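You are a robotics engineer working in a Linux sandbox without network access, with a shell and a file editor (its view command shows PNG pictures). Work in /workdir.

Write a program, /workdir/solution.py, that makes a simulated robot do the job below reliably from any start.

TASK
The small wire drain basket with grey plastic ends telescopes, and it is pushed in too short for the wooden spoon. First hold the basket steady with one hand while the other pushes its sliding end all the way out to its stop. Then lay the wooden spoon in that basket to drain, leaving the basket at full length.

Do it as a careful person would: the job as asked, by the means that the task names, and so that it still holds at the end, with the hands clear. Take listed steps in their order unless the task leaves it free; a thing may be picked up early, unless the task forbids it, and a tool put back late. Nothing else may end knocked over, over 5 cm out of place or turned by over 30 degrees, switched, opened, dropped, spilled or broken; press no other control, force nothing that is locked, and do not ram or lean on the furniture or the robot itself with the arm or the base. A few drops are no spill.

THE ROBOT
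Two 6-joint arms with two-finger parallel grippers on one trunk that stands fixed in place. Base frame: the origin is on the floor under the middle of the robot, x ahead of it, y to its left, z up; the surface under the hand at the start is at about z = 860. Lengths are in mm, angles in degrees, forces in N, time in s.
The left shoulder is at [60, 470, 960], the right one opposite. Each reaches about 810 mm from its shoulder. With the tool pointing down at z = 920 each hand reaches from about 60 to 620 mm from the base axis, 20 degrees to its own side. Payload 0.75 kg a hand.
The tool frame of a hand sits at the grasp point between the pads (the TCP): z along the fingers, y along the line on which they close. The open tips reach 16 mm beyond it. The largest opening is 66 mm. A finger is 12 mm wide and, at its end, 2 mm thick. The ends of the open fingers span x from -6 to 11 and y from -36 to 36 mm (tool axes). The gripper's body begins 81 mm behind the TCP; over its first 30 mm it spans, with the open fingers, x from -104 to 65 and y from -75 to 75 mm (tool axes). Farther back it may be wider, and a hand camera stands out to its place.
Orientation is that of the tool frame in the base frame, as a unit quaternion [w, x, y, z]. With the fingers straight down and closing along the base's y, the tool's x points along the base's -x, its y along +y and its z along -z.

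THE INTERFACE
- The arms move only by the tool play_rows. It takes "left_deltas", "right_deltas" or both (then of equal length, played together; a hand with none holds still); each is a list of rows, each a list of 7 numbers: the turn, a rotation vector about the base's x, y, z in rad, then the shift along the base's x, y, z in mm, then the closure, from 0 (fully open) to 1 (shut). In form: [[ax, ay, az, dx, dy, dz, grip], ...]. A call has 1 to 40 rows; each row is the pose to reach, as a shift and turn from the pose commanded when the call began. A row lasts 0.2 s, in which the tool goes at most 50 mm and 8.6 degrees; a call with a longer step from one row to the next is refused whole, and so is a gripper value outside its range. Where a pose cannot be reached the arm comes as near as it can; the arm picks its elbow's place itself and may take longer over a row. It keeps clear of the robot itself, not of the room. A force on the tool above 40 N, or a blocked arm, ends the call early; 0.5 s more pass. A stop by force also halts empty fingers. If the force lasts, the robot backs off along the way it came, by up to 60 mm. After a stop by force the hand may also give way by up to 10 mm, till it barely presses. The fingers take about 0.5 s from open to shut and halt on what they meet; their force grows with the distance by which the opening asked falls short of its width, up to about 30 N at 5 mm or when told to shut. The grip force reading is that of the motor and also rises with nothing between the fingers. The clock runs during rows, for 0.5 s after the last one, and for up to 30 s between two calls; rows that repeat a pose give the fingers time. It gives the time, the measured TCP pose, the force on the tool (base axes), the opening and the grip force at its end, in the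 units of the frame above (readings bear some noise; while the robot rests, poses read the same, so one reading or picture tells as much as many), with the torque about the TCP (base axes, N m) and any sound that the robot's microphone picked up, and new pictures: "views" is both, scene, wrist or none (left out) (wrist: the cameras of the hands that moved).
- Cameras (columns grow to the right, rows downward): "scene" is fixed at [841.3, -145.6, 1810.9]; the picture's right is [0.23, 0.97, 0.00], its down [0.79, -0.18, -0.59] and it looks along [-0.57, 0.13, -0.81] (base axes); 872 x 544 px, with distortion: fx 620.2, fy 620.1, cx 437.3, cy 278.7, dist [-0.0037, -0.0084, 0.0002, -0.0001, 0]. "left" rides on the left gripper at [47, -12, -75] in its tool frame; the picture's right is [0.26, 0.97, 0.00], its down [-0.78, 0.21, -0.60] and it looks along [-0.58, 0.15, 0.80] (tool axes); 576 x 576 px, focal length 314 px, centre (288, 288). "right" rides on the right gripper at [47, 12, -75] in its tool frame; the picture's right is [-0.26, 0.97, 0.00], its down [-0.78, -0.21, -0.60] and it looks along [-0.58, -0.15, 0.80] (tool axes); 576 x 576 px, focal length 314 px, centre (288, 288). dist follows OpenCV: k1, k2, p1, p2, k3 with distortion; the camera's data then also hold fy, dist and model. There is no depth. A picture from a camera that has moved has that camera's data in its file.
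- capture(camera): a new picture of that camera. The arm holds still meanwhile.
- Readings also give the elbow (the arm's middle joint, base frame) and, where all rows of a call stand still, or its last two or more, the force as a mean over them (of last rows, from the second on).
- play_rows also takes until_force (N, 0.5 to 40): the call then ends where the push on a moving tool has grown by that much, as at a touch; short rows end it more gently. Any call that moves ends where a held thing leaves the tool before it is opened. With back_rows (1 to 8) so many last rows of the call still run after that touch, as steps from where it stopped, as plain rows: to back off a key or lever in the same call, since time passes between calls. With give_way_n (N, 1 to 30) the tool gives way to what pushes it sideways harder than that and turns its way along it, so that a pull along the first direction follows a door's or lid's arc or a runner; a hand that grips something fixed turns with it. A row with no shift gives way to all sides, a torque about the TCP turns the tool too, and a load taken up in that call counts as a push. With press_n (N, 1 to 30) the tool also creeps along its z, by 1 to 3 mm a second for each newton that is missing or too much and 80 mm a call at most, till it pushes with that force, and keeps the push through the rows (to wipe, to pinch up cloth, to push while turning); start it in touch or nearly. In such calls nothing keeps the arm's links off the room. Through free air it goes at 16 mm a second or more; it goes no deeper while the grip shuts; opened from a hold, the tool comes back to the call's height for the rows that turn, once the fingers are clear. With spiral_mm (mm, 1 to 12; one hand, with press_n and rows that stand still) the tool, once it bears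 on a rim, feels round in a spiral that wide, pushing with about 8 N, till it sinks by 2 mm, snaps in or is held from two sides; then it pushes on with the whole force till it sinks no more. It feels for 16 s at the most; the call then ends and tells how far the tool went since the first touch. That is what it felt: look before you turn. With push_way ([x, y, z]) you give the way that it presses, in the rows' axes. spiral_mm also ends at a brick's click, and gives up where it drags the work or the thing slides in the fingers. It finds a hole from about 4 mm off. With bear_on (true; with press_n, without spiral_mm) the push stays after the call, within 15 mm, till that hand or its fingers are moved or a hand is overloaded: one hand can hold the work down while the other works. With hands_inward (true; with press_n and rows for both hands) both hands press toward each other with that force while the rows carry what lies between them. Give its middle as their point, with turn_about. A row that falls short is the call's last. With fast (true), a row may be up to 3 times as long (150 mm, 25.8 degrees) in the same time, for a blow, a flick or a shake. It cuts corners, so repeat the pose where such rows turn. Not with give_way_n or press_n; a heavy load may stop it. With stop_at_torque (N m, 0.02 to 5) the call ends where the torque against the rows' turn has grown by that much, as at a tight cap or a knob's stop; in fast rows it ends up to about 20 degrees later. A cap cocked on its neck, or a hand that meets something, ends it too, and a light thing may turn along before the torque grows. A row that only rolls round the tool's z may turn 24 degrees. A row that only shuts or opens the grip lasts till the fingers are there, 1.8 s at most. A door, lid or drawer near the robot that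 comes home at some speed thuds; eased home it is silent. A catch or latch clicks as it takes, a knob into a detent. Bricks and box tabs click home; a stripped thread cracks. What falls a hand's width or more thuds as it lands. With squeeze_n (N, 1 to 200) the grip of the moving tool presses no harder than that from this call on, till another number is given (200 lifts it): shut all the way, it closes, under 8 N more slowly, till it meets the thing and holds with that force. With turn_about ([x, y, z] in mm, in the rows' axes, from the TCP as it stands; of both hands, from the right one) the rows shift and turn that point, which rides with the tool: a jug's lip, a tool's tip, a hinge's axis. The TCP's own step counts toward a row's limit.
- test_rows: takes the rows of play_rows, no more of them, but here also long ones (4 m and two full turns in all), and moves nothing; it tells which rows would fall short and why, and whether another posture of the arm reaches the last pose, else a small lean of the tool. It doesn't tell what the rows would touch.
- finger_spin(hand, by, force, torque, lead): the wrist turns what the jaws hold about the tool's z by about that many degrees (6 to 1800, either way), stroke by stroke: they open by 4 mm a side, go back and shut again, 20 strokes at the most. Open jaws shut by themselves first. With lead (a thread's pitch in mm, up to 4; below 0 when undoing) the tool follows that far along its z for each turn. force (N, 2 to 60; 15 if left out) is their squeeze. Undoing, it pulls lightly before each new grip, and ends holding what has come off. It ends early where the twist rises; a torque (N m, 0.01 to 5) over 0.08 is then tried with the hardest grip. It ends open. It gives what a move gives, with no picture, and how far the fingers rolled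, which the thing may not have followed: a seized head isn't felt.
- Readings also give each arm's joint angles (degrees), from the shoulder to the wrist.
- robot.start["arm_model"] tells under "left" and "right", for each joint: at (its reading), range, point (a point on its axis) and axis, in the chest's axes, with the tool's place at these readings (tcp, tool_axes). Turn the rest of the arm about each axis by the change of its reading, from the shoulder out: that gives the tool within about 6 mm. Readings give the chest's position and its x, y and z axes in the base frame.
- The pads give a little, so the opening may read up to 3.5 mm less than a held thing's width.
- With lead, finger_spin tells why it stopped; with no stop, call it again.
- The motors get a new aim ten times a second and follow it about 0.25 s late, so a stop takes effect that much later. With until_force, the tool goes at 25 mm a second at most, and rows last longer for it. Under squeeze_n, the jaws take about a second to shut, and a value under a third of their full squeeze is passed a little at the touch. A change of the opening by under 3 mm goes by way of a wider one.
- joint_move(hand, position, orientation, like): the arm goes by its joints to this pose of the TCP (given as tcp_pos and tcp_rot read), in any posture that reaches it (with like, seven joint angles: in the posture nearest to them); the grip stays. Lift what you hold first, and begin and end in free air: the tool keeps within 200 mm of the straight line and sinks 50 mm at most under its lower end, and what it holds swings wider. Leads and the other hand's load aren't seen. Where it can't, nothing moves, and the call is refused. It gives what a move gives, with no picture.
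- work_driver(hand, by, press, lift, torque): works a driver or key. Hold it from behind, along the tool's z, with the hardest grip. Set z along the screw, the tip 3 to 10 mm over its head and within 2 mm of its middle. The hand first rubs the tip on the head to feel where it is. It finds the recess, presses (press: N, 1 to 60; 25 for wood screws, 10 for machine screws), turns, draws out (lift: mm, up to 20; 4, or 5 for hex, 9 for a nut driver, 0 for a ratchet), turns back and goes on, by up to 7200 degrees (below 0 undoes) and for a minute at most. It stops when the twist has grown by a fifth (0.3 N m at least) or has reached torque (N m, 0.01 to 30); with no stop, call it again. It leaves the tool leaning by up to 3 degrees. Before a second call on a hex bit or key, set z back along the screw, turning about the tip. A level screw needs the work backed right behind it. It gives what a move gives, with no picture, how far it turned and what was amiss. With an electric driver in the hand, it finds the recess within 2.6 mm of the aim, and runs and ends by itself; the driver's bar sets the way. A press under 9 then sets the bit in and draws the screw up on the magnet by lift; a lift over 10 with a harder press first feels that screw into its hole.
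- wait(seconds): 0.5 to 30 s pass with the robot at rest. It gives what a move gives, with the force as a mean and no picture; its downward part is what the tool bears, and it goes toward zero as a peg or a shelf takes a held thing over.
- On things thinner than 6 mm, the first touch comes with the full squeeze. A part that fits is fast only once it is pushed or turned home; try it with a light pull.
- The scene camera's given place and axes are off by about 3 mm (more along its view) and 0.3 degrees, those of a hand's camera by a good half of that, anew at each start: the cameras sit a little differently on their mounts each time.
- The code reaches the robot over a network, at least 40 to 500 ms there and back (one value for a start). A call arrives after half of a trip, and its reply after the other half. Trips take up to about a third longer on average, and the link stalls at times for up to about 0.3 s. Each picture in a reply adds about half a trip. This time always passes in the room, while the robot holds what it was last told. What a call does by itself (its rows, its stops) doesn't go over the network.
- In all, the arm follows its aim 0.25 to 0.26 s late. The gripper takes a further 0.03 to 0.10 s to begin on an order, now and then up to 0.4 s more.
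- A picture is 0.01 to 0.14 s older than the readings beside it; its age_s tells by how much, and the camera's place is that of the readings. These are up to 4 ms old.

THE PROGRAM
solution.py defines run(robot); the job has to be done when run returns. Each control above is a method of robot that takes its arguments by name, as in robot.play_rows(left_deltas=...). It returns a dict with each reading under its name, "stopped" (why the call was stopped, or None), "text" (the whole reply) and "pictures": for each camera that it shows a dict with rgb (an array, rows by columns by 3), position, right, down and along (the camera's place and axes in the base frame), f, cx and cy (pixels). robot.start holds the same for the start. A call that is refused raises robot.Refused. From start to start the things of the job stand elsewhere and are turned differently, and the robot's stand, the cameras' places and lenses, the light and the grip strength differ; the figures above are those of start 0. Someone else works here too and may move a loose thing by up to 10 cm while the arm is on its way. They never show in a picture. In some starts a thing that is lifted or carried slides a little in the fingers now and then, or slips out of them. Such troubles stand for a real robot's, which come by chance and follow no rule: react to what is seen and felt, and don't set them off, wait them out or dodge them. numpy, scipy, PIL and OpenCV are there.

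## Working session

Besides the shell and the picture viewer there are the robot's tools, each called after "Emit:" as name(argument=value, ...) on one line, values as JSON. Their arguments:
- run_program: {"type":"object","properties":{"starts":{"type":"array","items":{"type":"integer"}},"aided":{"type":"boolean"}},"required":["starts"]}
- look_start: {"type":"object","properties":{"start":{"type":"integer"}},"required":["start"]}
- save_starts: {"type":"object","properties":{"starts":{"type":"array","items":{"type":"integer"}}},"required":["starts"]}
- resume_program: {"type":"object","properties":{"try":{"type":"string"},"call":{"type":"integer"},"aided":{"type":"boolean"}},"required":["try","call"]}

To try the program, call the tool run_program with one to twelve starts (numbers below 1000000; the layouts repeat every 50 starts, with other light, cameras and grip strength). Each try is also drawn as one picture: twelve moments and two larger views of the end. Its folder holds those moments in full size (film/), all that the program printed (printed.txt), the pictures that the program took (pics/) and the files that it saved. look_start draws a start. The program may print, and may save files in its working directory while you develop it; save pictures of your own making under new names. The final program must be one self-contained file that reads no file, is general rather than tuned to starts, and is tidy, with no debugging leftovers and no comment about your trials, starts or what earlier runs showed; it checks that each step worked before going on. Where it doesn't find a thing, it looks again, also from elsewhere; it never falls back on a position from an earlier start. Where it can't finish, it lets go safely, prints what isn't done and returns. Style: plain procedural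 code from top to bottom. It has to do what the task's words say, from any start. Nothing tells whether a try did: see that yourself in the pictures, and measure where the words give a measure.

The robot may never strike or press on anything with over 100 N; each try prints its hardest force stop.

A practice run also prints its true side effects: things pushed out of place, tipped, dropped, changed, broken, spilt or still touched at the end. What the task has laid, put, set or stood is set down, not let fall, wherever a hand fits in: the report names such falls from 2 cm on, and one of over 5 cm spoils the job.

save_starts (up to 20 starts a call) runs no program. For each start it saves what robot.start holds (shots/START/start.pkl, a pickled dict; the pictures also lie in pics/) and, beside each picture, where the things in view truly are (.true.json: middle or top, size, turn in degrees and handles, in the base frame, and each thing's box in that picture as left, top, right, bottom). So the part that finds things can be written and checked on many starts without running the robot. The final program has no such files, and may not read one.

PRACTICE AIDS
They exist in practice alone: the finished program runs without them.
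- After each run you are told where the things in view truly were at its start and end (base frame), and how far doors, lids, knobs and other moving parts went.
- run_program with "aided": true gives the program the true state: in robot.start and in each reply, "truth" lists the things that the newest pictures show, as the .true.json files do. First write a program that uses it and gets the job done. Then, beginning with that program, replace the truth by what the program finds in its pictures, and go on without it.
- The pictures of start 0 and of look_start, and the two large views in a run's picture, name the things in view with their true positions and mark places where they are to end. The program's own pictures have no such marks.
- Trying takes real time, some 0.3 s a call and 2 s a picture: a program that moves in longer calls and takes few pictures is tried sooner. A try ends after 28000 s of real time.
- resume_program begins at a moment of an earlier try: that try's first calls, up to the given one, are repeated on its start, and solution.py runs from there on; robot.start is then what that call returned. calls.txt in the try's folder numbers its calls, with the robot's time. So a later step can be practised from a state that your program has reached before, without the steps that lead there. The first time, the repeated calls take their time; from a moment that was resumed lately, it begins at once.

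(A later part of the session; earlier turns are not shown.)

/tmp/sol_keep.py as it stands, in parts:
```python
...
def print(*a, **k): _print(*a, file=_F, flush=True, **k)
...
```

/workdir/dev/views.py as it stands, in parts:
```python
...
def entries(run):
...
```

View /workdir/runs/021_start74/film.png

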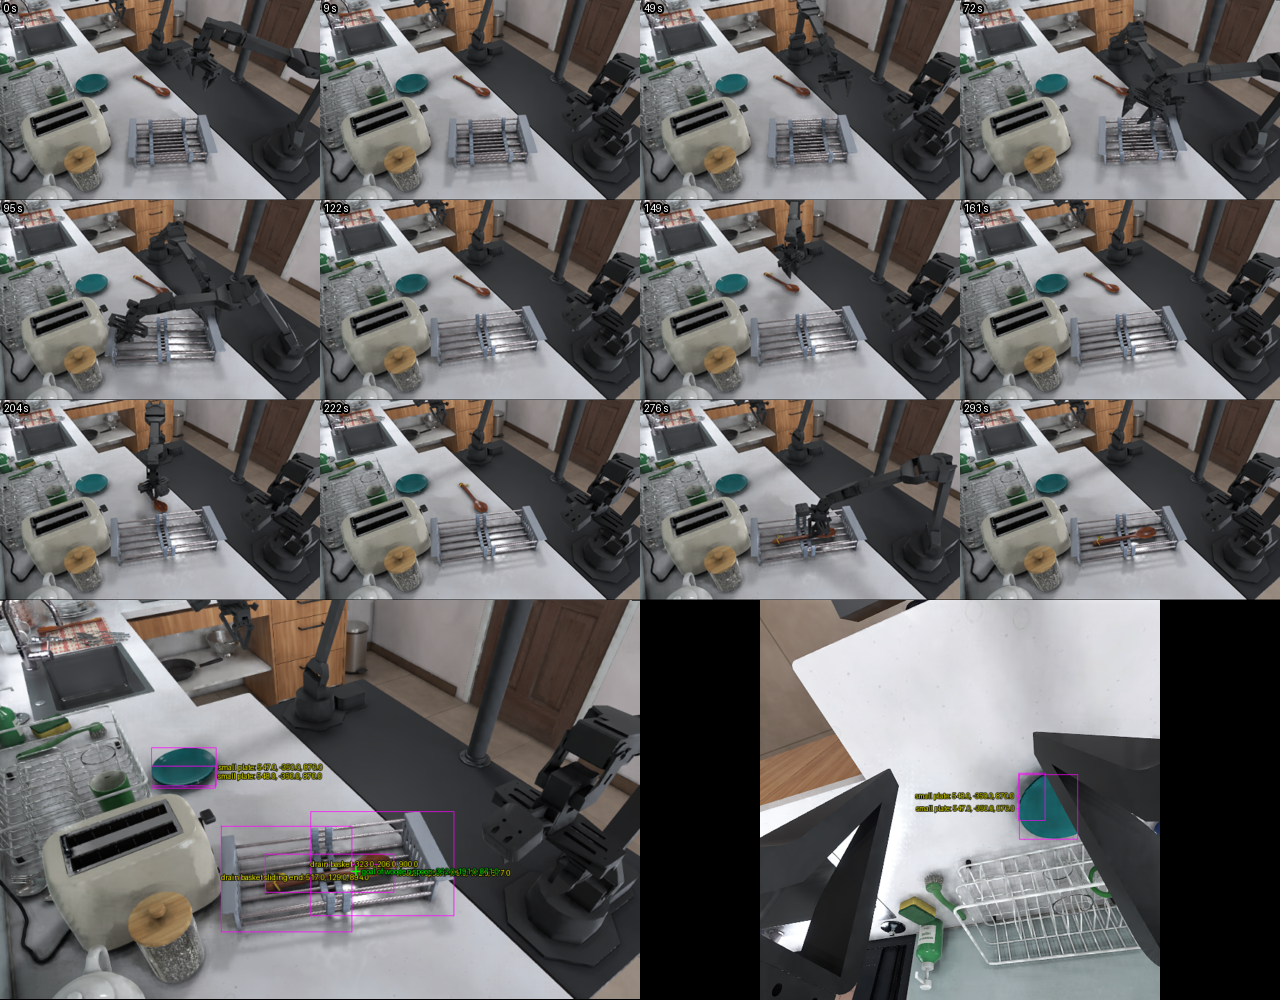

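```bash
cd /workdir && ls runs/021_start74/film; cat runs/021_start74/printed.txt; grep -n "" runs/021_start69/debug.txt | sed -n 1,175p | cut -c1-200
```

```text
00_0s.png
01_9s.png
02_49s.png
03_72s.png
04_95s.png
05_122s.png
06_149s.png
07_161s.png
08_204s.png
09_222s.png
10_276s.png
11_293s.png
1:  [1] t=4.5 l n=19 d=[ 18 392   5] pos=[299.8, 470.2, 1135.4] F=[12 -1  9] w=66.0  
2:  [2] t=5.4 l n=1 d=[ 0 -1 -5] pos=[299.7, 470.8, 1130.6] F=[11  2  9] w=66.0  
3:  [3] t=9.7 r n=18 d=[  26 -373    5] pos=[301.9, -471.8, 1135.5] F=[11  0 11] w=65.7  
4:  [4] t=10.5 r n=1 d=[-2  2 -5] pos=[300.0, -470.6, 1130.6] F=[12 -1 10] w=65.7  
5:find_basket [419.3 92.8 -32.0 0.3 0.0 0.0 0.0] 0.85  | B411,96,-32,-0 S285,-213,869,-44,0
6:find_spoon [289.1 -216.9 -44.1 0.0 0.0 0.0 0.0] 0.96 
7:  [7] t=21.7 r n=30 d=[274 341  -1] pos=[570.4, -130.6, 1123.9] F=[-20 -14 -12] w=65.7  
8:  [8] t=22.6 r n=1 d=[ 3 -1  1] pos=[572.6, -128.8, 1124.1] F=[-22 -14 -12] w=65.7  
9:  [10] t=29.5 r n=30 d=[-276 -340    1] pos=[302.4, -469.7, 1131.9] F=[12 -1  8] w=65.7  
10:  [11] t=30.4 r n=1 d=[-1  0 -2] pos=[299.5, -470.3, 1130.6] F=[12  1 10] w=65.7  
11:locate h basket_shape [413.9 95.2 -32.5 0.3 -6.8 2.1 1.6] 0.88 
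12:room 29.60 
13:room then 95.59 
14:extend left 3.71 0 [0.0 0.0 -21.0] 
15:  [12] t=36.7 l n=15 d=[  31 -304  -90] pos=[327.9, 166.9, 1044.0] F=[-3  5  2] w=66.0  
16:  [13] t=37.5 l n=1 d=[1 0 2] pos=[327.3, 168.1, 1043.3] F=[-9 11 -6] w=66.0  
17:locate h basket_shape [404.5 83.8 -34.3 0.3 -4.2 -0.3 -3.1] 0.91 
18:  [15] t=41.0 l n=2 d=[-10 -15 -54] pos=[318.2, 152.8, 992.2] F=[1 0 6] w=66.0  
19:  [16] t=42.1 l n=2 d=[-2  1 11] pos=[317.2, 152.7, 989.9] F=[  8 -10   1] w=66.0  
20:locate h basket_shape [480.2 122.1 -51.1 0.3 -6.0 -0.2 -3.3] 0.88  | B485,138,-48,-0 S285,-213,869,-44,0
21:  again [480.2 122.1 -51.1 0.3 -6.0 -0.2 -3.3] 0.88 
22:  [18] t=53.1 l n=2 d=[0 0 0] pos=[316.7, 152.8, 990.7] F=[ 6 -5 -1] w=66.0  
23:  [19] t=57.0 l n=16 d=[-20 319 131] pos=[301.1, 470.0, 1128.7] F=[12 -2  5] w=66.0  
24:  [20] t=57.9 l n=1 d=[ 0 -1  4] pos=[299.9, 469.9, 1129.2] F=[ 4  0 -6] w=66.0  
25:find_basket [492.2 133.7 -48.6 0.2 0.0 0.0 0.0] 0.84 
26:find_spoon [289.2 -217.0 -44.1 0.0 0.0 0.0 0.0] 0.96 
27:  [23] t=67.4 r n=22 d=[271 357   0] pos=[568.4, -115.7, 1123.7] F=[-20 -15 -14] w=65.7  
28:  [24] t=68.3 r n=1 d=[1 0 1] pos=[569.7, -114.4, 1125.6] F=[-22 -16 -14] w=65.7  
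29:  [26] t=73.6 r n=22 d=[-272 -357    0] pos=[301.3, -470.6, 1131.3] F=[12  2  8] w=65.7  
30:  [27] t=74.7 r n=2 d=[ 2  2 -5] pos=[299.4, -469.3, 1129.3] F=[ 3 -1  3] w=65.7  
31:locate h basket_shape [489.4 133.1 -49.4 0.2 -7.2 2.8 1.1] 0.91 
32:room -31.30 
33:room then 25.38 
34:extend left 5.20 0 [-72.9 -28.9 -4.4] 
35:  [28] t=82.5 l n=25 d=[ 107 -259  -95] pos=[402.3, 212.1, 1044.2] F=[1 0 6] w=66.0  
36:  [29] t=83.3 l n=1 d=[2 0 2] pos=[403.2, 212.4, 1042.6] F=[-12  10  -6] w=66.0  
37:locate h basket_shape [481.5 130.8 -51.3 0.2 -5.7 -0.2 -2.8] 0.92 
38:  [31] t=85.5 l n=2 d=[  2  -1 -55] pos=[407.6, 212.2, 992.9] F=[ 0 -1  6] w=66.0  
39:  [32] t=86.7 l n=2 d=[-3  1 10] pos=[404.8, 211.9, 984.6] F=[ 13 -12   2] w=66.0  
40:  [33] t=87.5 l n=1 d=[4 2 9] pos=[405.9, 213.1, 989.3] F=[ 1 -2 -9] w=66.0  
41:locate h basket_shape [481.1 130.1 -51.3 0.2 -3.8 -0.1 -2.6] 0.88 
42:  [35] t=89.5 l n=2 d=[  5  -3 -40] pos=[410.9, 211.1, 970.3] F=[ 1 -1  8] w=66.0  
43:  [36] t=90.3 l n=1 d=[ 1  1 -5] pos=[411.6, 211.4, 964.8] F=[ 0 -1  7] w=66.0  
44:locate h basket_shape [481.4 130.5 -51.2 0.2 -3.8 -0.1 -2.6] 0.85 
45:  [38] t=93.0 l n=5 d=[  7  -1 -37] pos=[418.6, 209.3, 928.7] F=[ 0 -1  7] w=66.0  
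46:  [39] t=95.1 l n=2 d=[0 0 0] pos=[419.2, 210.8, 927.1] F=[ 2 -1  8] w=31.3 {'squeeze_n': 25} 
47:held 31.30  | B485,138,-48,0 S285,-213,869,-44,0
48:  [40] t=99.5 l n=19 d=[-68 -26  11] pos=[354.1, 187.6, 926.5] F=[ 13 -12   0] w=31.1  
49:  [41] t=104.8 r n=23 d=[128 427 -68] pos=[427.5, -40.2, 1047.7] F=[10 14  7] w=65.7  
50:  [42] t=105.9 r n=2 d=[  3   2 -34] pos=[426.5, -38.9, 1023.7] F=[-6 -9 -2] w=65.7  
51:  [43] t=106.9 r n=2 d=[ 0 -3 33] pos=[428.6, -39.2, 1032.2] F=[ 6 10 -2] w=65.7  
52:locate h basket_shape [419.2 112.1 -51.8 0.2 -3.7 1.7 1.1] 0.88  | B417,113,-51,0 S285,-213,869,-44,0
53:  [45] t=109.3 r n=3 d=[ 25  20 -64] pos=[451.2, -23.7, 988.7] F=[-12 -14  -2] w=65.7  
54:  [46] t=110.2 r n=1 d=[-3 -1 -8] pos=[452.2, -23.0, 985.1] F=[0 1 3] w=65.7  
55:locate h basket_shape [419.2 112.6 -52.0 0.2 -2.4 1.8 1.1] 0.84  | B416,113,-51,0 S285,-213,869,-44,0
56:  [48] t=112.5 r n=2 d=[0 0 0] pos=[452.0, -23.6, 983.3] F=[-2 -4  2] w=0.0  
57:  [49] t=115.0 r n=9 d=[ 31  11 -58] pos=[478.2, -14.2, 920.6] F=[-17 -20  -2] w=0.0  
58:  [50] t=117.9 r n=11 d=[ 37 -47  21] pos=[509.1, -49.8, 920.9] F=[18 26  0] w=0.0  
59:  [51] t=121.1 r n=13 d=[ 44 -58   0] pos=[533.4, -81.1, 921.4] F=[ 2 27  0] w=0.0  
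60:  [52] t=122.7 r n=4 d=[  0  -5 -26] pos=[536.4, -86.3, 920.7] F=[-21   6   1] w=0.0  
61:  push -37.41 5.77 0.66  | B413,110,-50,73 S285,-213,869,-44,0
62:  [53] t=124.0 r n=3 d=[ 5 -7  0] pos=[536.6, -86.4, 920.5] F=[-14  16   6] w=0.0  
63:  push -37.15 0.26 0.59 
64:  [54] t=125.3 r n=3 d=[ 4 -3  1] pos=[536.6, -86.2, 920.5] F=[-25   9   4] w=0.0  
65:  push -37.31 -0.16 0.59 
66:  [55] t=126.5 r n=3 d=[ 4 -5  0] pos=[536.9, -86.1, 920.5] F=[-36   0   0] w=0.0  
67:  push -37.20 0.11 0.59 
68:  [56] t=128.0 r n=4 d=[ 4 -4 25] pos=[537.2, -85.8, 920.6] F=[-14  22  -5] w=0.0  
69:  push -37.17 0.03 0.52  | B413,111,-50,73 S285,-213,869,-44,0
70:  [57] t=129.4 r n=4 d=[-13  18  12] pos=[538.1, -88.8, 925.5] F=[-16   8 -11] w=0.0  
71:  backed 0.67  | B413,110,-50,74 S285,-213,869,-44,0
72:  [58] t=131.5 r n=7 d=[-33 -17  62] pos=[536.9, -136.8, 997.7] F=[19 15  1] w=0.0  
73:  [59] t=133.0 r n=2 d=[0 0 0] pos=[536.2, -138.4, 998.2] F=[20 15  4] w=66.0  
74:  [60] t=137.9 r n=21 d=[-238 -331  110] pos=[301.7, -469.4, 1130.9] F=[12  1  8] w=66.0  
75:  [61] t=138.7 r n=1 d=[-2 -1 -1] pos=[299.9, -470.2, 1130.9] F=[10  1  6] w=66.0  
76:  [62] t=140.0 l n=2 d=[0 0 0] pos=[350.6, 186.3, 928.3] F=[ 0  0 -6] w=65.9  
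77:  [63] t=141.9 l n=6 d=[-17   3  69] pos=[336.1, 190.0, 990.0] F=[ 3 -1 -8] w=65.9  
78:  [64] t=147.8 l n=26 d=[-40 282 129] pos=[300.7, 470.2, 1132.4] F=[11 -1  5] w=65.9  
79:  [65] t=148.6 l n=1 d=[ 1  0 -2] pos=[299.9, 470.5, 1130.3] F=[10  2  8] w=65.9  
80:find_basket [505.7 -9.0 -52.2 -3.3 0.0 0.0 0.0] 0.48  | B411,110,-52,81 S285,-213,869,-44,0
81:find_basket [418.5 105.4 -52.4 81.2 0.0 0.0 0.0] 0.85 
82:find_spoon [289.1 -216.9 -44.2 0.0 0.0 0.0 0.0] 0.96 
83:  [68] t=165.1 r n=20 d=[216 348  -1] pos=[511.9, -125.0, 1123.8] F=[-20 -15 -15] w=66.0  
84:  [69] t=165.9 r n=1 d=[0 0 1] pos=[513.0, -124.1, 1125.6] F=[-21 -17 -16] w=66.0  
85:  [71] t=170.9 r n=20 d=[-216 -347    1] pos=[301.4, -470.3, 1130.2] F=[12  2  7] w=66.0  
86:  [72] t=171.9 r n=2 d=[ 3  1 -1] pos=[299.0, -470.0, 1130.4] F=[-5 -2 -7] w=66.0  
87:locate h basket_shape [418.2 100.7 -52.9 81.2 -9.1 3.5 2.0] 0.91 
88:room -28.83 
89:room then -3.97 
90:extend left 9.60 26 [-11.2 23.4 -0.5] 
91:  [73] t=179.9 l n=26 d=[  39 -282  -90] pos=[335.0, 188.2, 1046.0] F=[1 0 6] w=65.9  
92:  [74] t=180.8 l n=1 d=[2 2 0] pos=[335.1, 189.8, 1042.7] F=[-10  10  -8] w=65.9  
93:locate h basket_shape [406.7 102.4 -55.1 81.2 -7.5 -0.8 -2.7] 0.92 
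94:  [76] t=182.9 l n=2 d=[  1  -1 -57] pos=[337.2, 189.0, 989.7] F=[2 1 6] w=65.9  
95:  [77] t=184.0 l n=2 d=[-1  1  9] pos=[337.0, 188.7, 987.1] F=[ 9 -9  4] w=65.9  
96:locate h basket_shape [406.4 101.0 -55.2 81.2 -5.1 -0.4 -2.7] 0.90 
97:  [79] t=186.3 l n=2 d=[  7  -2 -33] pos=[342.3, 186.6, 965.3] F=[ 0 -1  7] w=65.9  
98:  [80] t=187.2 l n=1 d=[ 0 -2  2] pos=[341.7, 187.0, 962.2] F=[-8 11 -3] w=65.9  
99:locate h basket_shape [406.0 101.1 -55.2 81.2 -4.6 -0.2 -2.7] 0.89 
100:  [82] t=190.1 l n=5 d=[  7   1 -39] pos=[348.7, 185.5, 928.0] F=[ 0 -1  6] w=65.9  
101:  [83] t=192.2 l n=2 d=[0 0 0] pos=[349.1, 186.3, 925.7] F=[-2  3  3] w=31.0 {'squeeze_n': 25} 
102:held 31.00 
103:  [84] t=194.4 l n=8 d=[-10  23   9] pos=[339.5, 207.8, 925.8] F=[  8 -10  -2] w=31.0  
104:  [85] t=200.1 r n=25 d=[146 422 -76] pos=[444.4, -50.4, 1048.6] F=[-11 -19  -6] w=66.0  
105:  [86] t=201.0 r n=1 d=[ 2 -2  1] pos=[446.1, -47.9, 1050.3] F=[-13 -20  -9] w=66.0  
106:locate h basket_shape [402.3 129.5 -53.8 81.2 -6.7 1.7 1.5] 0.86  | B400,132,-53,81 S285,-213,869,-44,0
107:  [88] t=203.5 r n=2 d=[ 30   1 -57] pos=[476.0, -47.9, 999.5] F=[0 2 5] w=66.0  
108:  [89] t=204.4 r n=1 d=[ 0  1 -3] pos=[476.5, -47.6, 994.6] F=[-1 -2  5] w=66.0  
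109:locate h basket_shape [403.8 129.9 -53.7 81.2 -6.4 1.7 2.1] 0.81 
110:  [91] t=207.2 r n=2 d=[0 0 0] pos=[476.5, -47.5, 993.7] F=[-4 -4  3] w=25.9  
111:  [92] t=210.0 r n=11 d=[ 56   6 -57] pos=[530.7, -42.7, 931.9] F=[-18 -19  -2] w=25.9  
112:  [93] t=211.9 r n=6 d=[ 16 -25  22] pos=[543.8, -58.7, 933.6] F=[19 26  1] w=25.5  
113:  [94] t=213.4 r n=4 d=[ 11 -17  -1] pos=[550.0, -69.2, 933.3] F=[16 26  0] w=25.5  
114:  [95] t=214.8 r n=4 d=[  4  -5 -23] pos=[553.2, -74.4, 933.0] F=[-22 -14  -2] w=25.4  
115:  push -11.20 5.95 0.14  | B399,132,-53,99 S285,-213,869,-44,0
116:  [96] t=216.3 r n=4 d=[ 3 -5 21] pos=[558.7, -78.9, 932.9] F=[16 26  1] w=25.5  
117:  push -4.23 6.96 0.06  | B400,133,-53,106 S285,-213,869,-44,0
118:  [97] t=217.5 r n=3 d=[ 2 -5 -1] pos=[558.3, -79.7, 933.1] F=[16 28  0] w=25.2  
119:  push -3.82 0.41 0.06  | B400,133,-53,107 S285,-213,869,-44,0
120:  [98] t=219.0 r n=4 d=[  4  -5 -23] pos=[558.1, -80.0, 932.9] F=[-15  -1   1] w=25.2  
121:  push -3.72 0.10 0.08  | B399,133,-53,107 S285,-213,869,-44,0
122:  [99] t=220.5 r n=4 d=[-13  18   8] pos=[555.8, -81.4, 933.1] F=[-17 -17  -5] w=25.7  
123:  backed 0.04  | B399,132,-54,107 S285,-213,869,-44,0
124:  [100] t=222.8 r n=8 d=[-49  -6  80] pos=[514.2, -87.9, 998.5] F=[18 18  2] w=26.0  
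125:  [101] t=224.0 r n=2 d=[0 0 0] pos=[513.9, -88.3, 999.2] F=[16 16  0] w=65.7  
126:  [102] t=229.7 r n=25 d=[-215 -381  109] pos=[302.8, -470.4, 1130.2] F=[13  0  8] w=65.7  
127:  [103] t=230.6 r n=1 d=[-3  1  0] pos=[299.5, -470.5, 1130.1] F=[13 -2  8] w=65.7  
128:  [104] t=231.9 l n=2 d=[0 0 0] pos=[338.4, 210.3, 927.3] F=[ 5 -7 -1] w=65.9  
129:  [105] t=233.7 l n=6 d=[-19   2  70] pos=[321.5, 213.0, 991.1] F=[ 2 -2 -9] w=65.9  
130:  [106] t=239.6 l n=26 d=[-24 259 133] pos=[300.5, 469.8, 1130.6] F=[ 4 -2 -7] w=65.9  
131:  [107] t=240.6 l n=1 d=[ 0  0 -4] pos=[300.5, 470.5, 1130.4] F=[11  1  9] w=65.9  
132:find_basket [404.7 128.0 -54.0 106.9 0.0 0.0 0.0] 0.85  | B397,132,-54,107 S285,-213,869,-44,0
133:  [109] t=251.2 l n=31 d=[ 161 -391   -2] pos=[458.4, 81.0, 1127.1] F=[-13  15 -10] w=65.9  
134:  [110] t=252.1 l n=1 d=[ 5  2 -2] pos=[462.0, 80.3, 1125.5] F=[-17  15 -11] w=65.9  
135:  [112] t=259.2 l n=31 d=[-166  389    1] pos=[301.4, 468.2, 1128.2] F=[12  0  6] w=65.9  
136:  [113] t=260.1 l n=1 d=[0 2 5] pos=[300.5, 471.2, 1128.7] F=[ 4 -2 -6] w=65.9  
137:locate h basket_shape [397.1 130.0 -56.0 106.3 -1.8 -0.0 -3.9] 0.92 
138:find_spoon [289.1 -216.9 -44.1 0.0 0.0 0.0 0.0] 0.96 
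139:  [115] t=267.9 r n=20 d=[198 365  -2] pos=[493.5, -106.8, 1124.0] F=[-20 -17 -16] w=65.7  
140:  [116] t=268.8 r n=1 d=[-1  1  1] pos=[493.0, -105.0, 1124.7] F=[-18 -16 -14] w=65.7  
141:  [118] t=273.7 r n=20 d=[-196 -366    2] pos=[300.4, -469.2, 1131.6] F=[12  1  7] w=65.7  
142:  [119] t=274.8 r n=2 d=[ 3  0 -5] pos=[299.6, -470.1, 1129.5] F=[2 2 5] w=65.7  
143:locate h basket_shape [401.8 126.6 -54.5 106.3 -5.8 2.7 1.4] 0.91 
144:room -3.73 
145:room then -3.73 
146:extend left 7.26 0 [0.0 0.0 0.0] 
147:  [120] t=280.1 l n=13 d=[  50 -242  -94] pos=[346.5, 230.9, 1044.4] F=[1 2 6] w=65.9  
148:  [121] t=281.0 l n=1 d=[2 1 2] pos=[347.8, 231.6, 1042.1] F=[-10   7  -7] w=65.9  
149:locate h basket_shape [392.5 127.4 -56.3 106.3 -6.8 -1.4 -2.5] 0.91 
150:  [123] t=284.1 l n=3 d=[-12  -7 -47] pos=[337.5, 223.8, 987.0] F=[ 13 -10   2] w=65.9  
151:  [124] t=284.9 l n=1 d=[1 2 2] pos=[337.5, 223.9, 988.7] F=[ 12 -10   2] w=65.9  
152:locate h basket_shape [395.1 128.6 -56.4 106.3 -5.2 -2.4 -1.3] 0.89 
153:  [126] t=287.6 l n=2 d=[  3  -4 -34] pos=[339.0, 220.9, 969.1] F=[0 0 6] w=65.9  
154:  [127] t=288.5 l n=1 d=[ 2 -3 -2] pos=[339.8, 220.0, 963.1] F=[-7  6  0] w=65.9  
155:locate h basket_shape [393.0 127.5 -56.3 106.3 -5.0 -2.3 -2.5] 0.91 
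156:  [129] t=291.5 l n=5 d=[ -7  -7 -40] pos=[335.6, 211.4, 926.2] F=[2 0 7] w=65.9  
157:  [130] t=293.6 l n=2 d=[0 0 0] pos=[335.4, 210.8, 925.0] F=[-5  7  0] w=31.0 {'squeeze_n': 25} 
158:held 31.00  | B397,133,-54,107 S285,-213,869,-44,0
159:  [131] t=298.3 r n=20 d=[173 367 -69] pos=[472.3, -102.7, 1047.8] F=[11 10  7] w=65.7  
160:  [132] t=299.4 r n=2 d=[  4   2 -29] pos=[473.5, -101.6, 1024.1] F=[-17 -16  -9] w=65.7  
161:  [133] t=300.5 r n=2 d=[-5 -2 28] pos=[473.6, -101.7, 1034.8] F=[17 15  5] w=65.7  
162:locate h basket_shape [402.3 132.0 -54.8 106.3 -4.2 2.3 1.4] 0.88 
163:  [135] t=303.0 r n=3 d=[ 18  11 -71] pos=[486.8, -91.7, 987.2] F=[3 3 7] w=65.7  
164:  [136] t=303.9 r n=1 d=[ 2 -1 -3] pos=[488.9, -92.0, 983.8] F=[3 4 6] w=65.7  
165:locate h basket_shape [399.0 129.2 -54.0 106.3 -4.1 3.3 0.8] 0.72 
166:  [138] t=306.8 r n=2 d=[0 0 0] pos=[488.9, -92.9, 981.9] F=[1 2 5] w=0.1  
167:  [139] t=309.2 r n=9 d=[ 30  11 -59] pos=[515.4, -83.9, 917.4] F=[-17 -14   0] w=0.1  
168:  [140] t=310.9 r n=5 d=[ 11 -16  21] pos=[526.5, -95.1, 917.9] F=[18 18 -2] w=0.1  
169:  [141] t=311.8 r n=1 d=[-3  1  0] pos=[526.7, -96.3, 920.0] F=[20 16 -3] w=0.1  
170:  [142] t=313.0 r n=3 d=[ 4 -7 -1] pos=[525.1, -96.8, 920.4] F=[ 9 14 -4] w=0.1  
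171:  push -8.74 -0.54 0.08 
172:  [143] t=314.5 r n=4 d=[  6  -4 -20] pos=[526.2, -97.4, 920.7] F=[-13  -3   2] w=0.1  
173:  push -7.84 0.90 0.31  | B397,132,-54,107 S285,-213,869,-44,0
174:  [144] t=316.0 r n=4 d=[-14  18   8] pos=[522.6, -93.4, 924.8] F=[-17 -17  -4] w=0.1  
175:  backed 0.39  | B397,132,-54,108 S285,-213,869,-44,0
```

View /workdir/runs/021_start69/film.png

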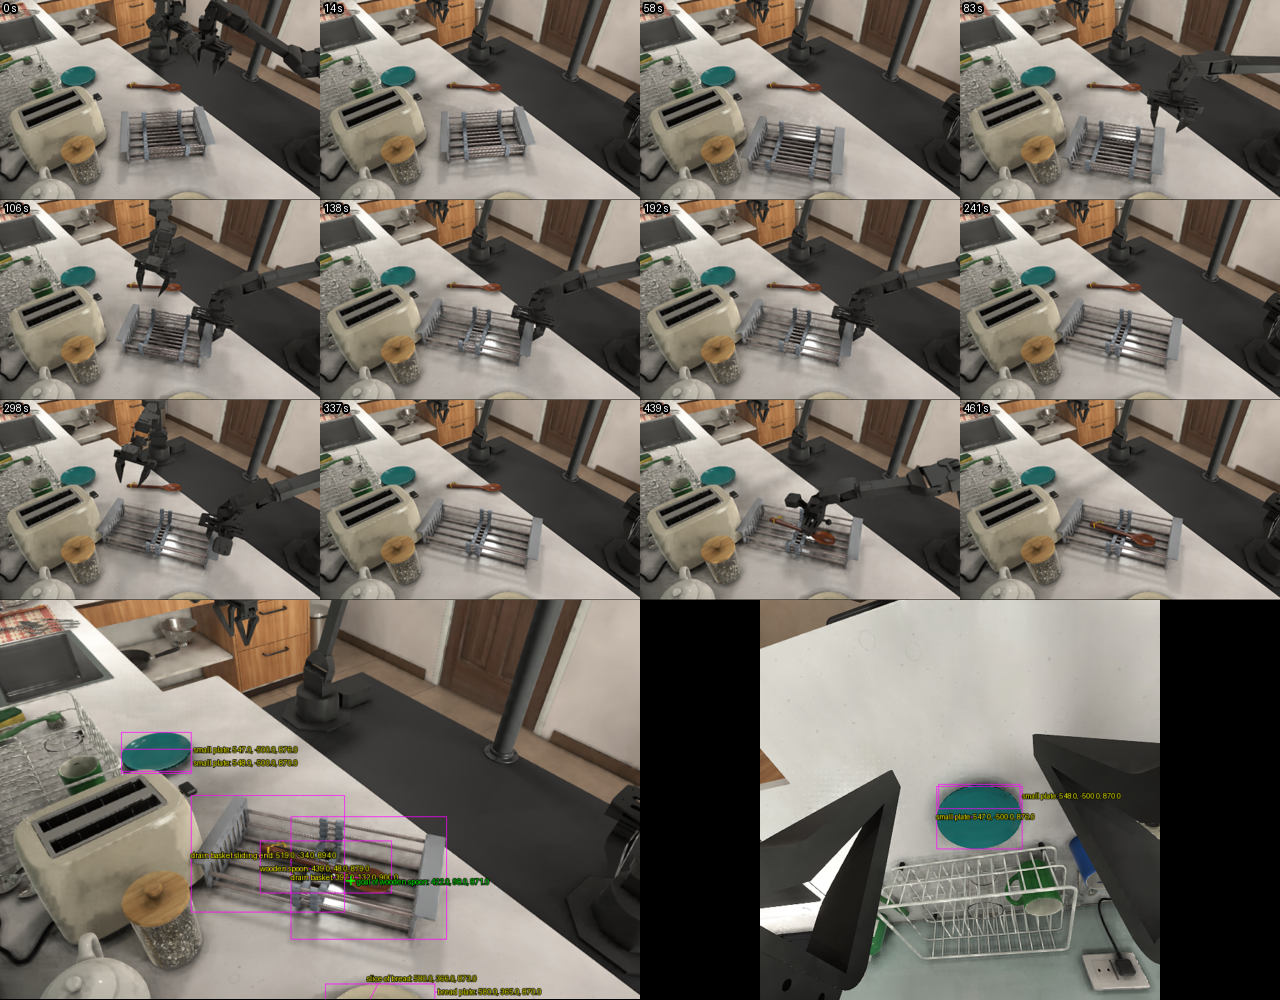

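```bash
cd /workdir && cat dev/t_obs2.py; ls runs/021_start69/pics | grep png | tr '\n' ' '; ls runs/021_start69/film
```

```text
import sys; sys.path.insert(0,'dev')
from views import *
ims=[]
for a in sys.argv[1:]:
    run,k=a.split(':');E=[e for e in entries('runs/'+run) if e['kind']=='basket'][int(k):int(k)+1]
    for e in E:
        V=viewof(e);pl=e['place'];im=overlay(e,V,basket_shape(pl[3]),pl);F=seen_frame(V,pl)
        for p in project(V,apply(F,things_beyond(V,pl)))*2+.5: cv2.circle(im,tuple(p.astype(int)),1,(0,0,255),-1)
        P=project(V,apply(F,[[171,-94,0],[306,-94,0],[306,94,0],[171,94,0]]))*2+0.5;cv2.polylines(im,[P.astype(np.int32)],False,(255,0,0),1)
        ims.append(im);print(run,round(e['match'],2),pl.round(1))
sheet(ims,4,0.55)
000_left.png 000_right.png 000_scene.png 007_scene.png 008_scene.png 012_right.png 019_left.png 023_left.png 028_scene.png 029_scene.png 033_right.png 040_left.png 044_left.png 048_left.png 058_right.png 061_right.png 085_scene.png 086_scene.png 089_right.png 096_left.png 099_left.png 102_left.png 109_right.png 113_right.png 133_scene.png 136_left.png 140_scene.png 143_right.png 149_left.png 152_left.png 155_left.png 162_right.png 165_right.png 183_scene.png 184_scene.png 188_right.png 191_right.png 194_right.png 220_scene.png 221_scene.png 226_left.png 229_left.png 232_left.png 247_left.png 250_left.png 264_scene.png 265_scene.png 00_0s.png
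01_14s.png
02_58s.png
03_83s.png
04_106s.png
05_138s.png
06_192s.png
07_241s.png
08_298s.png
09_337s.png
10_439s.png
11_461s.png
```

```bash
cd /workdir && python3 -c "
from PIL import Image
fs=['033_right','058_right','089_right','113_right','143_right','165_right']
im=Image.new('RGB',(576*3,576*2))
for i,f in enumerate(fs): im.paste(Image.open(f'runs/021_start69/pics/{f}.png'),(576*(i%3),576*(i//3)))
im.save('dev/m1.png')
"; cat dev/views.py; OMP_NUM_THREADS=1 python3 - <<'E'
import sys; sys.path.insert(0,'dev')
from views import *
for i,e in enumerate([e for e in entries('runs/021_start69') if e['kind']=='basket']): print(i,e.get('cam'),e['place'].round(1),round(e['match'],2))
E
```

```text
import sys,glob; sys.path.insert(0,'dev')
from common import *
from lib import *
np.set_printoptions(suppress=True,linewidth=200)
def toolof(r,h):
    w,x,y,z=r[h+'_tcp_rot'];return pose(r[h+'_tcp_pos'],Rotation.from_quat([x,y,z,w]).as_matrix())
def entries(run):
    L=pickle.load(open(run+'/log.pkl','rb'));N=pickle.load(open(run+'/notes.pkl','rb'));D={}
    for i,a in N:
        if a[0]=='locate': D[i]=dict(kind=a[2][:-6],place=a[3],match=a[4])
        elif a[0]=='  again': D[i].update(place=a[1],match=a[2])
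        else: D[i]=dict(kind='scene_'+a[0][5:],place=a[1],match=a[2])
    out=[]
    for i,(n,c,p,r,t) in enumerate(L):
        e=D.get(i,dict(kind='other'));e.update(run=run,n=n,cam=c,pic=p,read=r,truth=t);out.append(e)
    return out
def rgbof(e): return cv2.imdecode(e['pic']['rgb'],1)
def viewof(e):
    p={**e['pic'],'rgb':rgbof(e)};c=e['cam']
    return make_view(p) if c=='scene' else make_view(p,toolof(e['read'],c),e['read'][c+'_grip_width'])
def overlay(e,V,shape,place):
    im=rgbof(e)[...,::-1].copy();d=cv2.resize(draw(V,shape,place),im.shape[1::-1])
    cs,_=cv2.findContours((d>0.5).astype(np.uint8),cv2.RETR_LIST,cv2.CHAIN_APPROX_NONE);cv2.drawContours(im,cs,-1,(0,255,0),1);return im
def sheet(ims,n,sc,f='dev/m0.png'):
    ims=[cv2.resize(i,None,fx=sc,fy=sc,interpolation=cv2.INTER_AREA) for i in ims]
    while len(ims)%n: ims.append(0*ims[0])
    cv2.imwrite(f,np.vstack([np.hstack(ims[i:i+n]) for i in range(0,len(ims),n)]))
def heat(e,V,stuff):
    a,u=V[stuff];g=np.clip(a/0.2*255+ (60 if stuff=='plastic' else 0),0,255).astype(np.uint8);im=np.dstack([g,g,g]);im[u==0]=(90,0,0);return cv2.resize(im,rgbof(e).shape[1::-1])
0 right [413.9  95.2 -32.5   0.3  -6.8   2.1   1.6] 0.88
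1 left [404.5  83.8 -34.3   0.3  -4.2  -0.3  -3.1] 0.91
2 left [480.2 122.1 -51.1   0.3  -6.   -0.2  -3.3] 0.88
3 right [489.4 133.1 -49.4   0.2  -7.2   2.8   1.1] 0.91
4 left [481.5 130.8 -51.3   0.2  -5.7  -0.2  -2.8] 0.92
5 left [481.1 130.1 -51.3   0.2  -3.8  -0.1  -2.6] 0.88
6 left [481.4 130.5 -51.2   0.2  -3.8  -0.1  -2.6] 0.85
7 right [419.2 112.1 -51.8   0.2  -3.7   1.7   1.1] 0.88
8 right [419.2 112.6 -52.    0.2  -2.4   1.8   1.1] 0.84
9 right [418.2 100.7 -52.9  81.2  -9.1   3.5   2. ] 0.91
10 left [406.7 102.4 -55.1  81.2  -7.5  -0.8  -2.7] 0.92
11 left [406.4 101.  -55.2  81.2  -5.1  -0.4  -2.7] 0.9
12 left [406.  101.1 -55.2  81.2  -4.6  -0.2  -2.7] 0.89
13 right [402.3 129.5 -53.8  81.2  -6.7   1.7   1.5] 0.86
14 right [403.8 129.9 -53.7  81.2  -6.4   1.7   2.1] 0.81
15 left [397.1 130.  -56.  106.3  -1.8  -0.   -3.9] 0.92
16 right [401.8 126.6 -54.5 106.3  -5.8   2.7   1.4] 0.91
17 left [392.5 127.4 -56.3 106.3  -6.8  -1.4  -2.5] 0.91
18 left [395.1 128.6 -56.4 106.3  -5.2  -2.4  -1.3] 0.89
19 left [393.  127.5 -56.3 106.3  -5.   -2.3  -2.5] 0.91
20 right [402.3 132.  -54.8 106.3  -4.2   2.3   1.4] 0.88
21 right [399.  129.2 -54.  106.3  -4.1   3.3   0.8] 0.72
22 left [394.5 134.7 -56.3 110.   -4.8  -2.3  -3.3] 0.8
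23 left [396.9 135.7 -57.1 110.   -5.   -3.2  -2.8] 0.68
```

View /workdir/dev/m1.png

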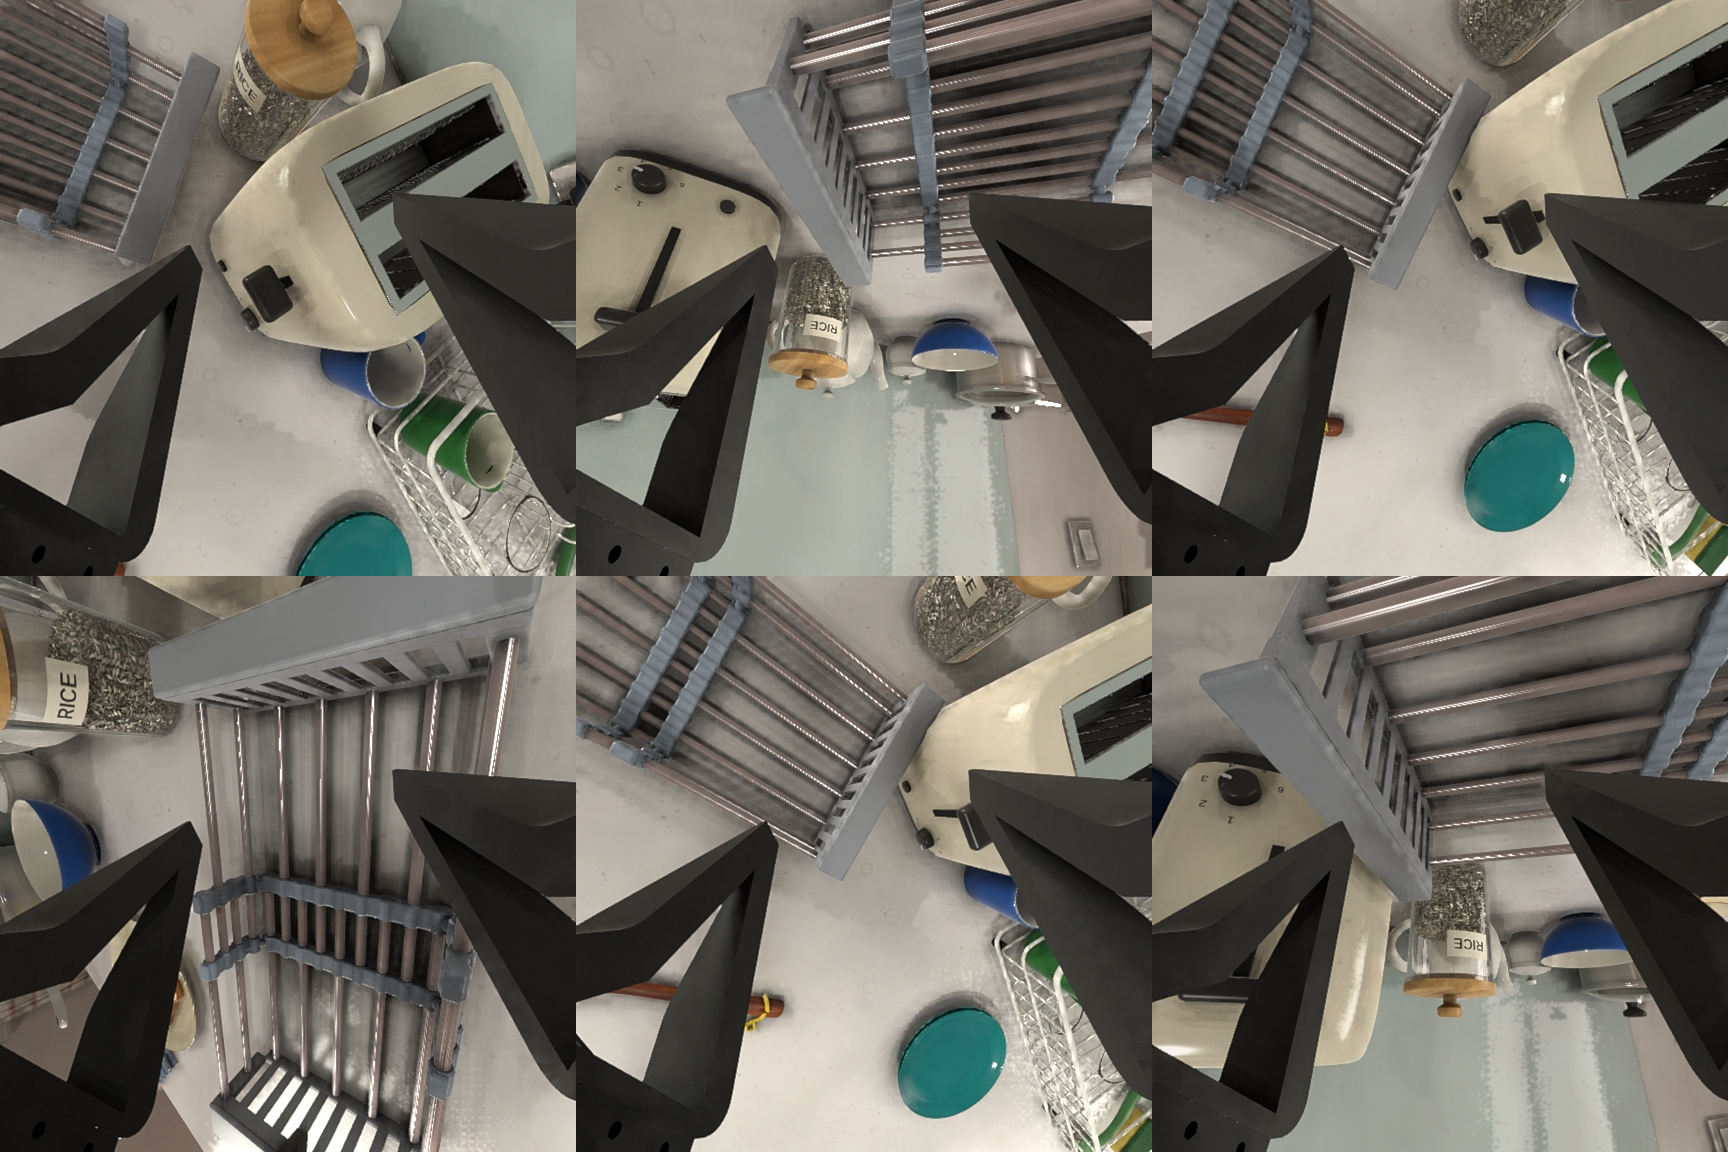

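```bash
cd /workdir && sed -i 's/sheet(ims,4,0.55)/sheet(ims,4 if len(ims)>4 else 2,0.55 if len(ims)>4 else 1)/' dev/t_obs2.py && OMP_NUM_THREADS=1 python3 dev/t_obs2.py 021_start69:0 021_start69:3 021_start69:9 021_start69:16
```

```text
021_start69 0.88 [413.9  95.2 -32.5   0.3  -6.8   2.1   1.6]
021_start69 0.91 [489.4 133.1 -49.4   0.2  -7.2   2.8   1.1]
021_start69 0.91 [418.2 100.7 -52.9  81.2  -9.1   3.5   2. ]
021_start69 0.91 [401.8 126.6 -54.5 106.3  -5.8   2.7   1.4]
```

View /workdir/dev/m0.png

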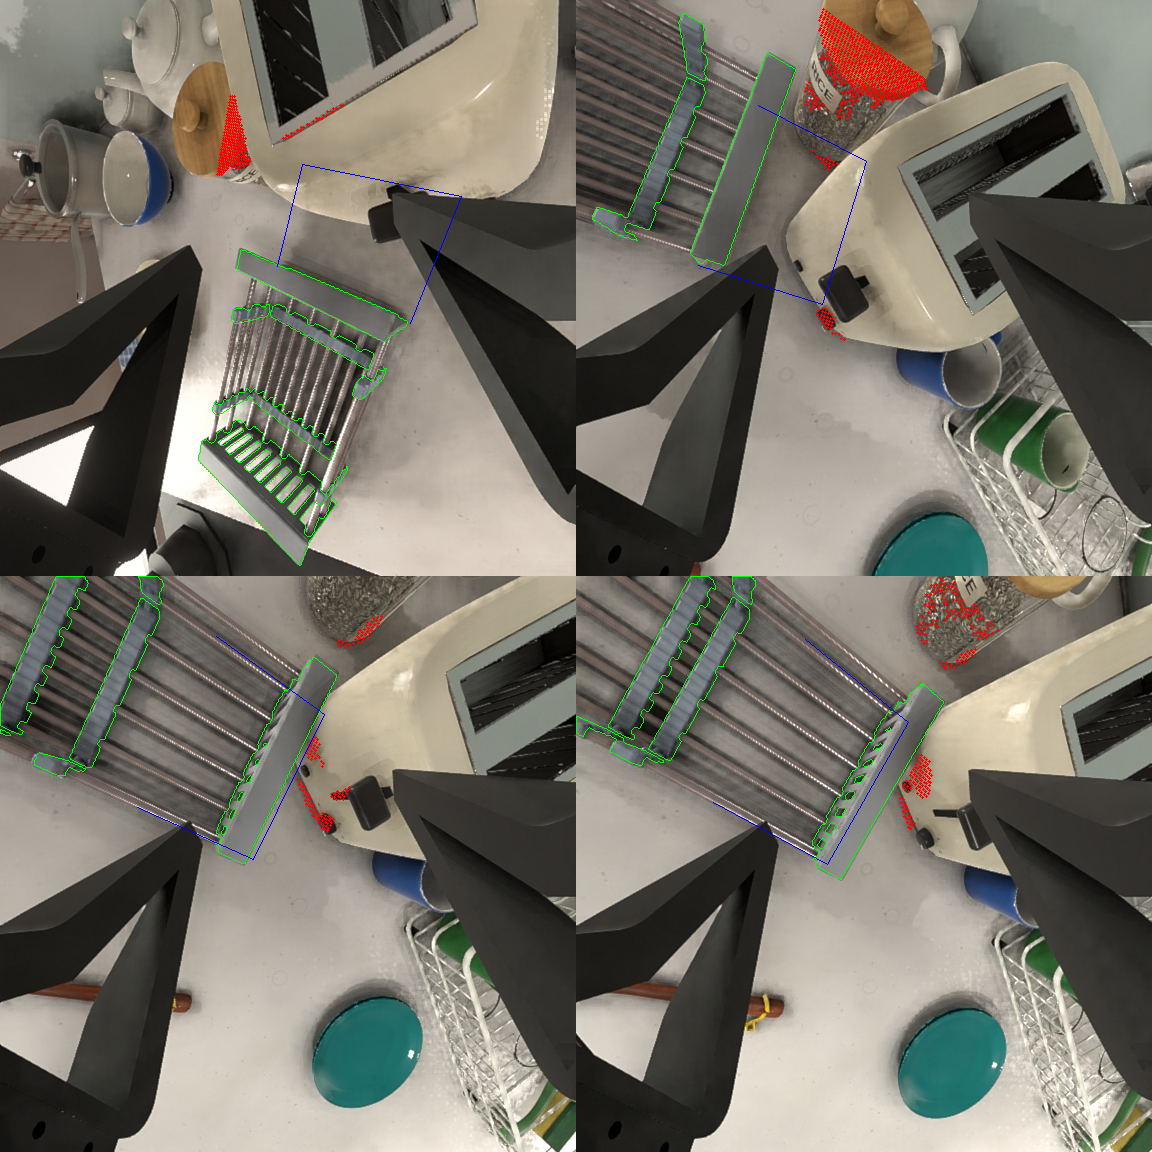

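```bash
cd /workdir && cat > dev/surveys.py <<'E'
import sys,glob,re; sys.path.insert(0,'dev')
from views import *
out=[]
for run in sorted(glob.glob('runs/0*_start*')):
    try: E=entries(run)
    except Exception as x: continue
    for k,e in enumerate(E):
        if e['kind']=='basket' and e['cam']!='scene' and e['pic'].get('rgb') is not None and len(e['place'])==7:
            z=e['read'][e['cam']+'_tcp_pos'][2]
            if z>1110: out.append(e)
print(len(out),[e['run'][5:] for e in out])
pickle.dump(out,open('dev/surveys.pkl','wb'))
E
OMP_NUM_THREADS=1 python3 dev/surveys.py; for r in runs/*_start19; do echo $r; grep -E "^(room|extend|find_basket|held)" $r/debug.txt | cut -c1-150; done
```

```text
104 ['013_start19', '013_start24', '013_start27', '013_start29', '013_start32', '013_start38', '013_start4', '013_start8', '014_start19', '014_start19', '014_start19', '014_start19', '014_start2', '014_start2', '014_start27', '014_start27', '014_start32', '014_start32', '015_start14', '015_start14', '015_start15', '015_start15', '015_start15', '015_start15', '015_start17', '015_start17', '015_start23', '015_start23', '015_start23', '015_start23', '015_start24', '015_start24', '015_start26', '015_start26', '015_start3', '015_start3', '015_start4', '015_start4', '015_start5', '015_start5', '015_start5', '015_start5', '015_start8', '015_start8', '015_start8', '015_start8', '016_start1', '016_start10', '016_start10', '016_start11', '016_start12', '016_start12', '016_start13', '016_start13', '016_start16', '016_start18', '016_start20', '016_start21', '016_start6', '016_start7', '016_start7', '016_start9', '017_start10', '017_start10', '017_start22', '017_start25', '017_start28', '017_start29', '017_start29', '017_start30', '017_start31', '017_start33', '017_start34', '017_start35',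 '017_start37', '017_start9', '020_start0', '020_start11', '020_start21', '020_start22', '020_start22', '020_start34', '020_start34', '020_start34', '020_start34', '020_start34', '020_start4', '020_start4', '021_start52', '021_start58', '021_start65', '021_start69', '021_start69', '021_start69', '021_start69', '021_start69', '021_start72', '021_start72', '021_start73', '021_start74', '021_start77', '021_start82', '021_start86', '021_start86']
runs/008_start19
find_basket [414.2 97.2 -31.9 0.7 0.0 0.0 0.0] 0.76  | B411,96,-32,-0 S285,-213,869,-44,0
extend left 4.87 0 0 
find_basket [539.2 28.5 -29.6 0.7 0.0 0.0 0.0] 0.43  | B416,98,-30,77 S285,-213,869,-44,0
find_basket [418.7 99.6 -29.7 77.3 0.0 0.0 0.0] 0.75 
extend left 5.94 26 30 
find_basket [385.1 100.0 -30.3 109.5 0.0 0.0 0.0] 0.74  | B382,98,-30,110 S285,-213,869,-44,0
find_basket [385.1 100.1 -30.3 109.5 0.0 0.0 0.0] 0.74 
find_basket [385.1 100.1 -30.3 109.5 0.0 0.0 0.0] 0.74 
find_basket [385.1 100.1 -30.3 109.5 0.0 0.0 0.0] 0.74 
find_basket [381.2 94.1 -29.5 109.8 0.0 0.0 0.0] 0.72 
runs/013_start19
find_basket [415.6 98.0 -32.1 0.5 0.0 0.0 0.0] 0.81  | B411,96,-32,-0 S285,-213,869,-44,0
runs/014_start19
find_basket [415.7 98.4 -32.0 0.6 0.0 0.0 0.0] 0.81  | B411,96,-32,-0 S285,-213,869,-44,0
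room -50.40 
room then 1.72 
extend right 11.30 26 [-24.0 12.0 21.0] 
find_basket [339.4 86.0 -24.2 0.7 0.0 0.0 0.0] 0.84 
room 13.60 
room then 13.60 
extend left 2.98 26 [0.0 0.0 0.0] 
held 30.80 
find_basket [339.0 83.6 -25.2 109.9 0.0 0.0 0.0] 0.85  | B334,80,-25,110 S285,-213,869,-44,0
find_basket [339.0 83.6 -25.2 110.0 0.0 0.0 0.0] 0.85 
find_basket [338.5 79.5 -24.8 110.0 0.0 0.0 0.0] 0.82 
```

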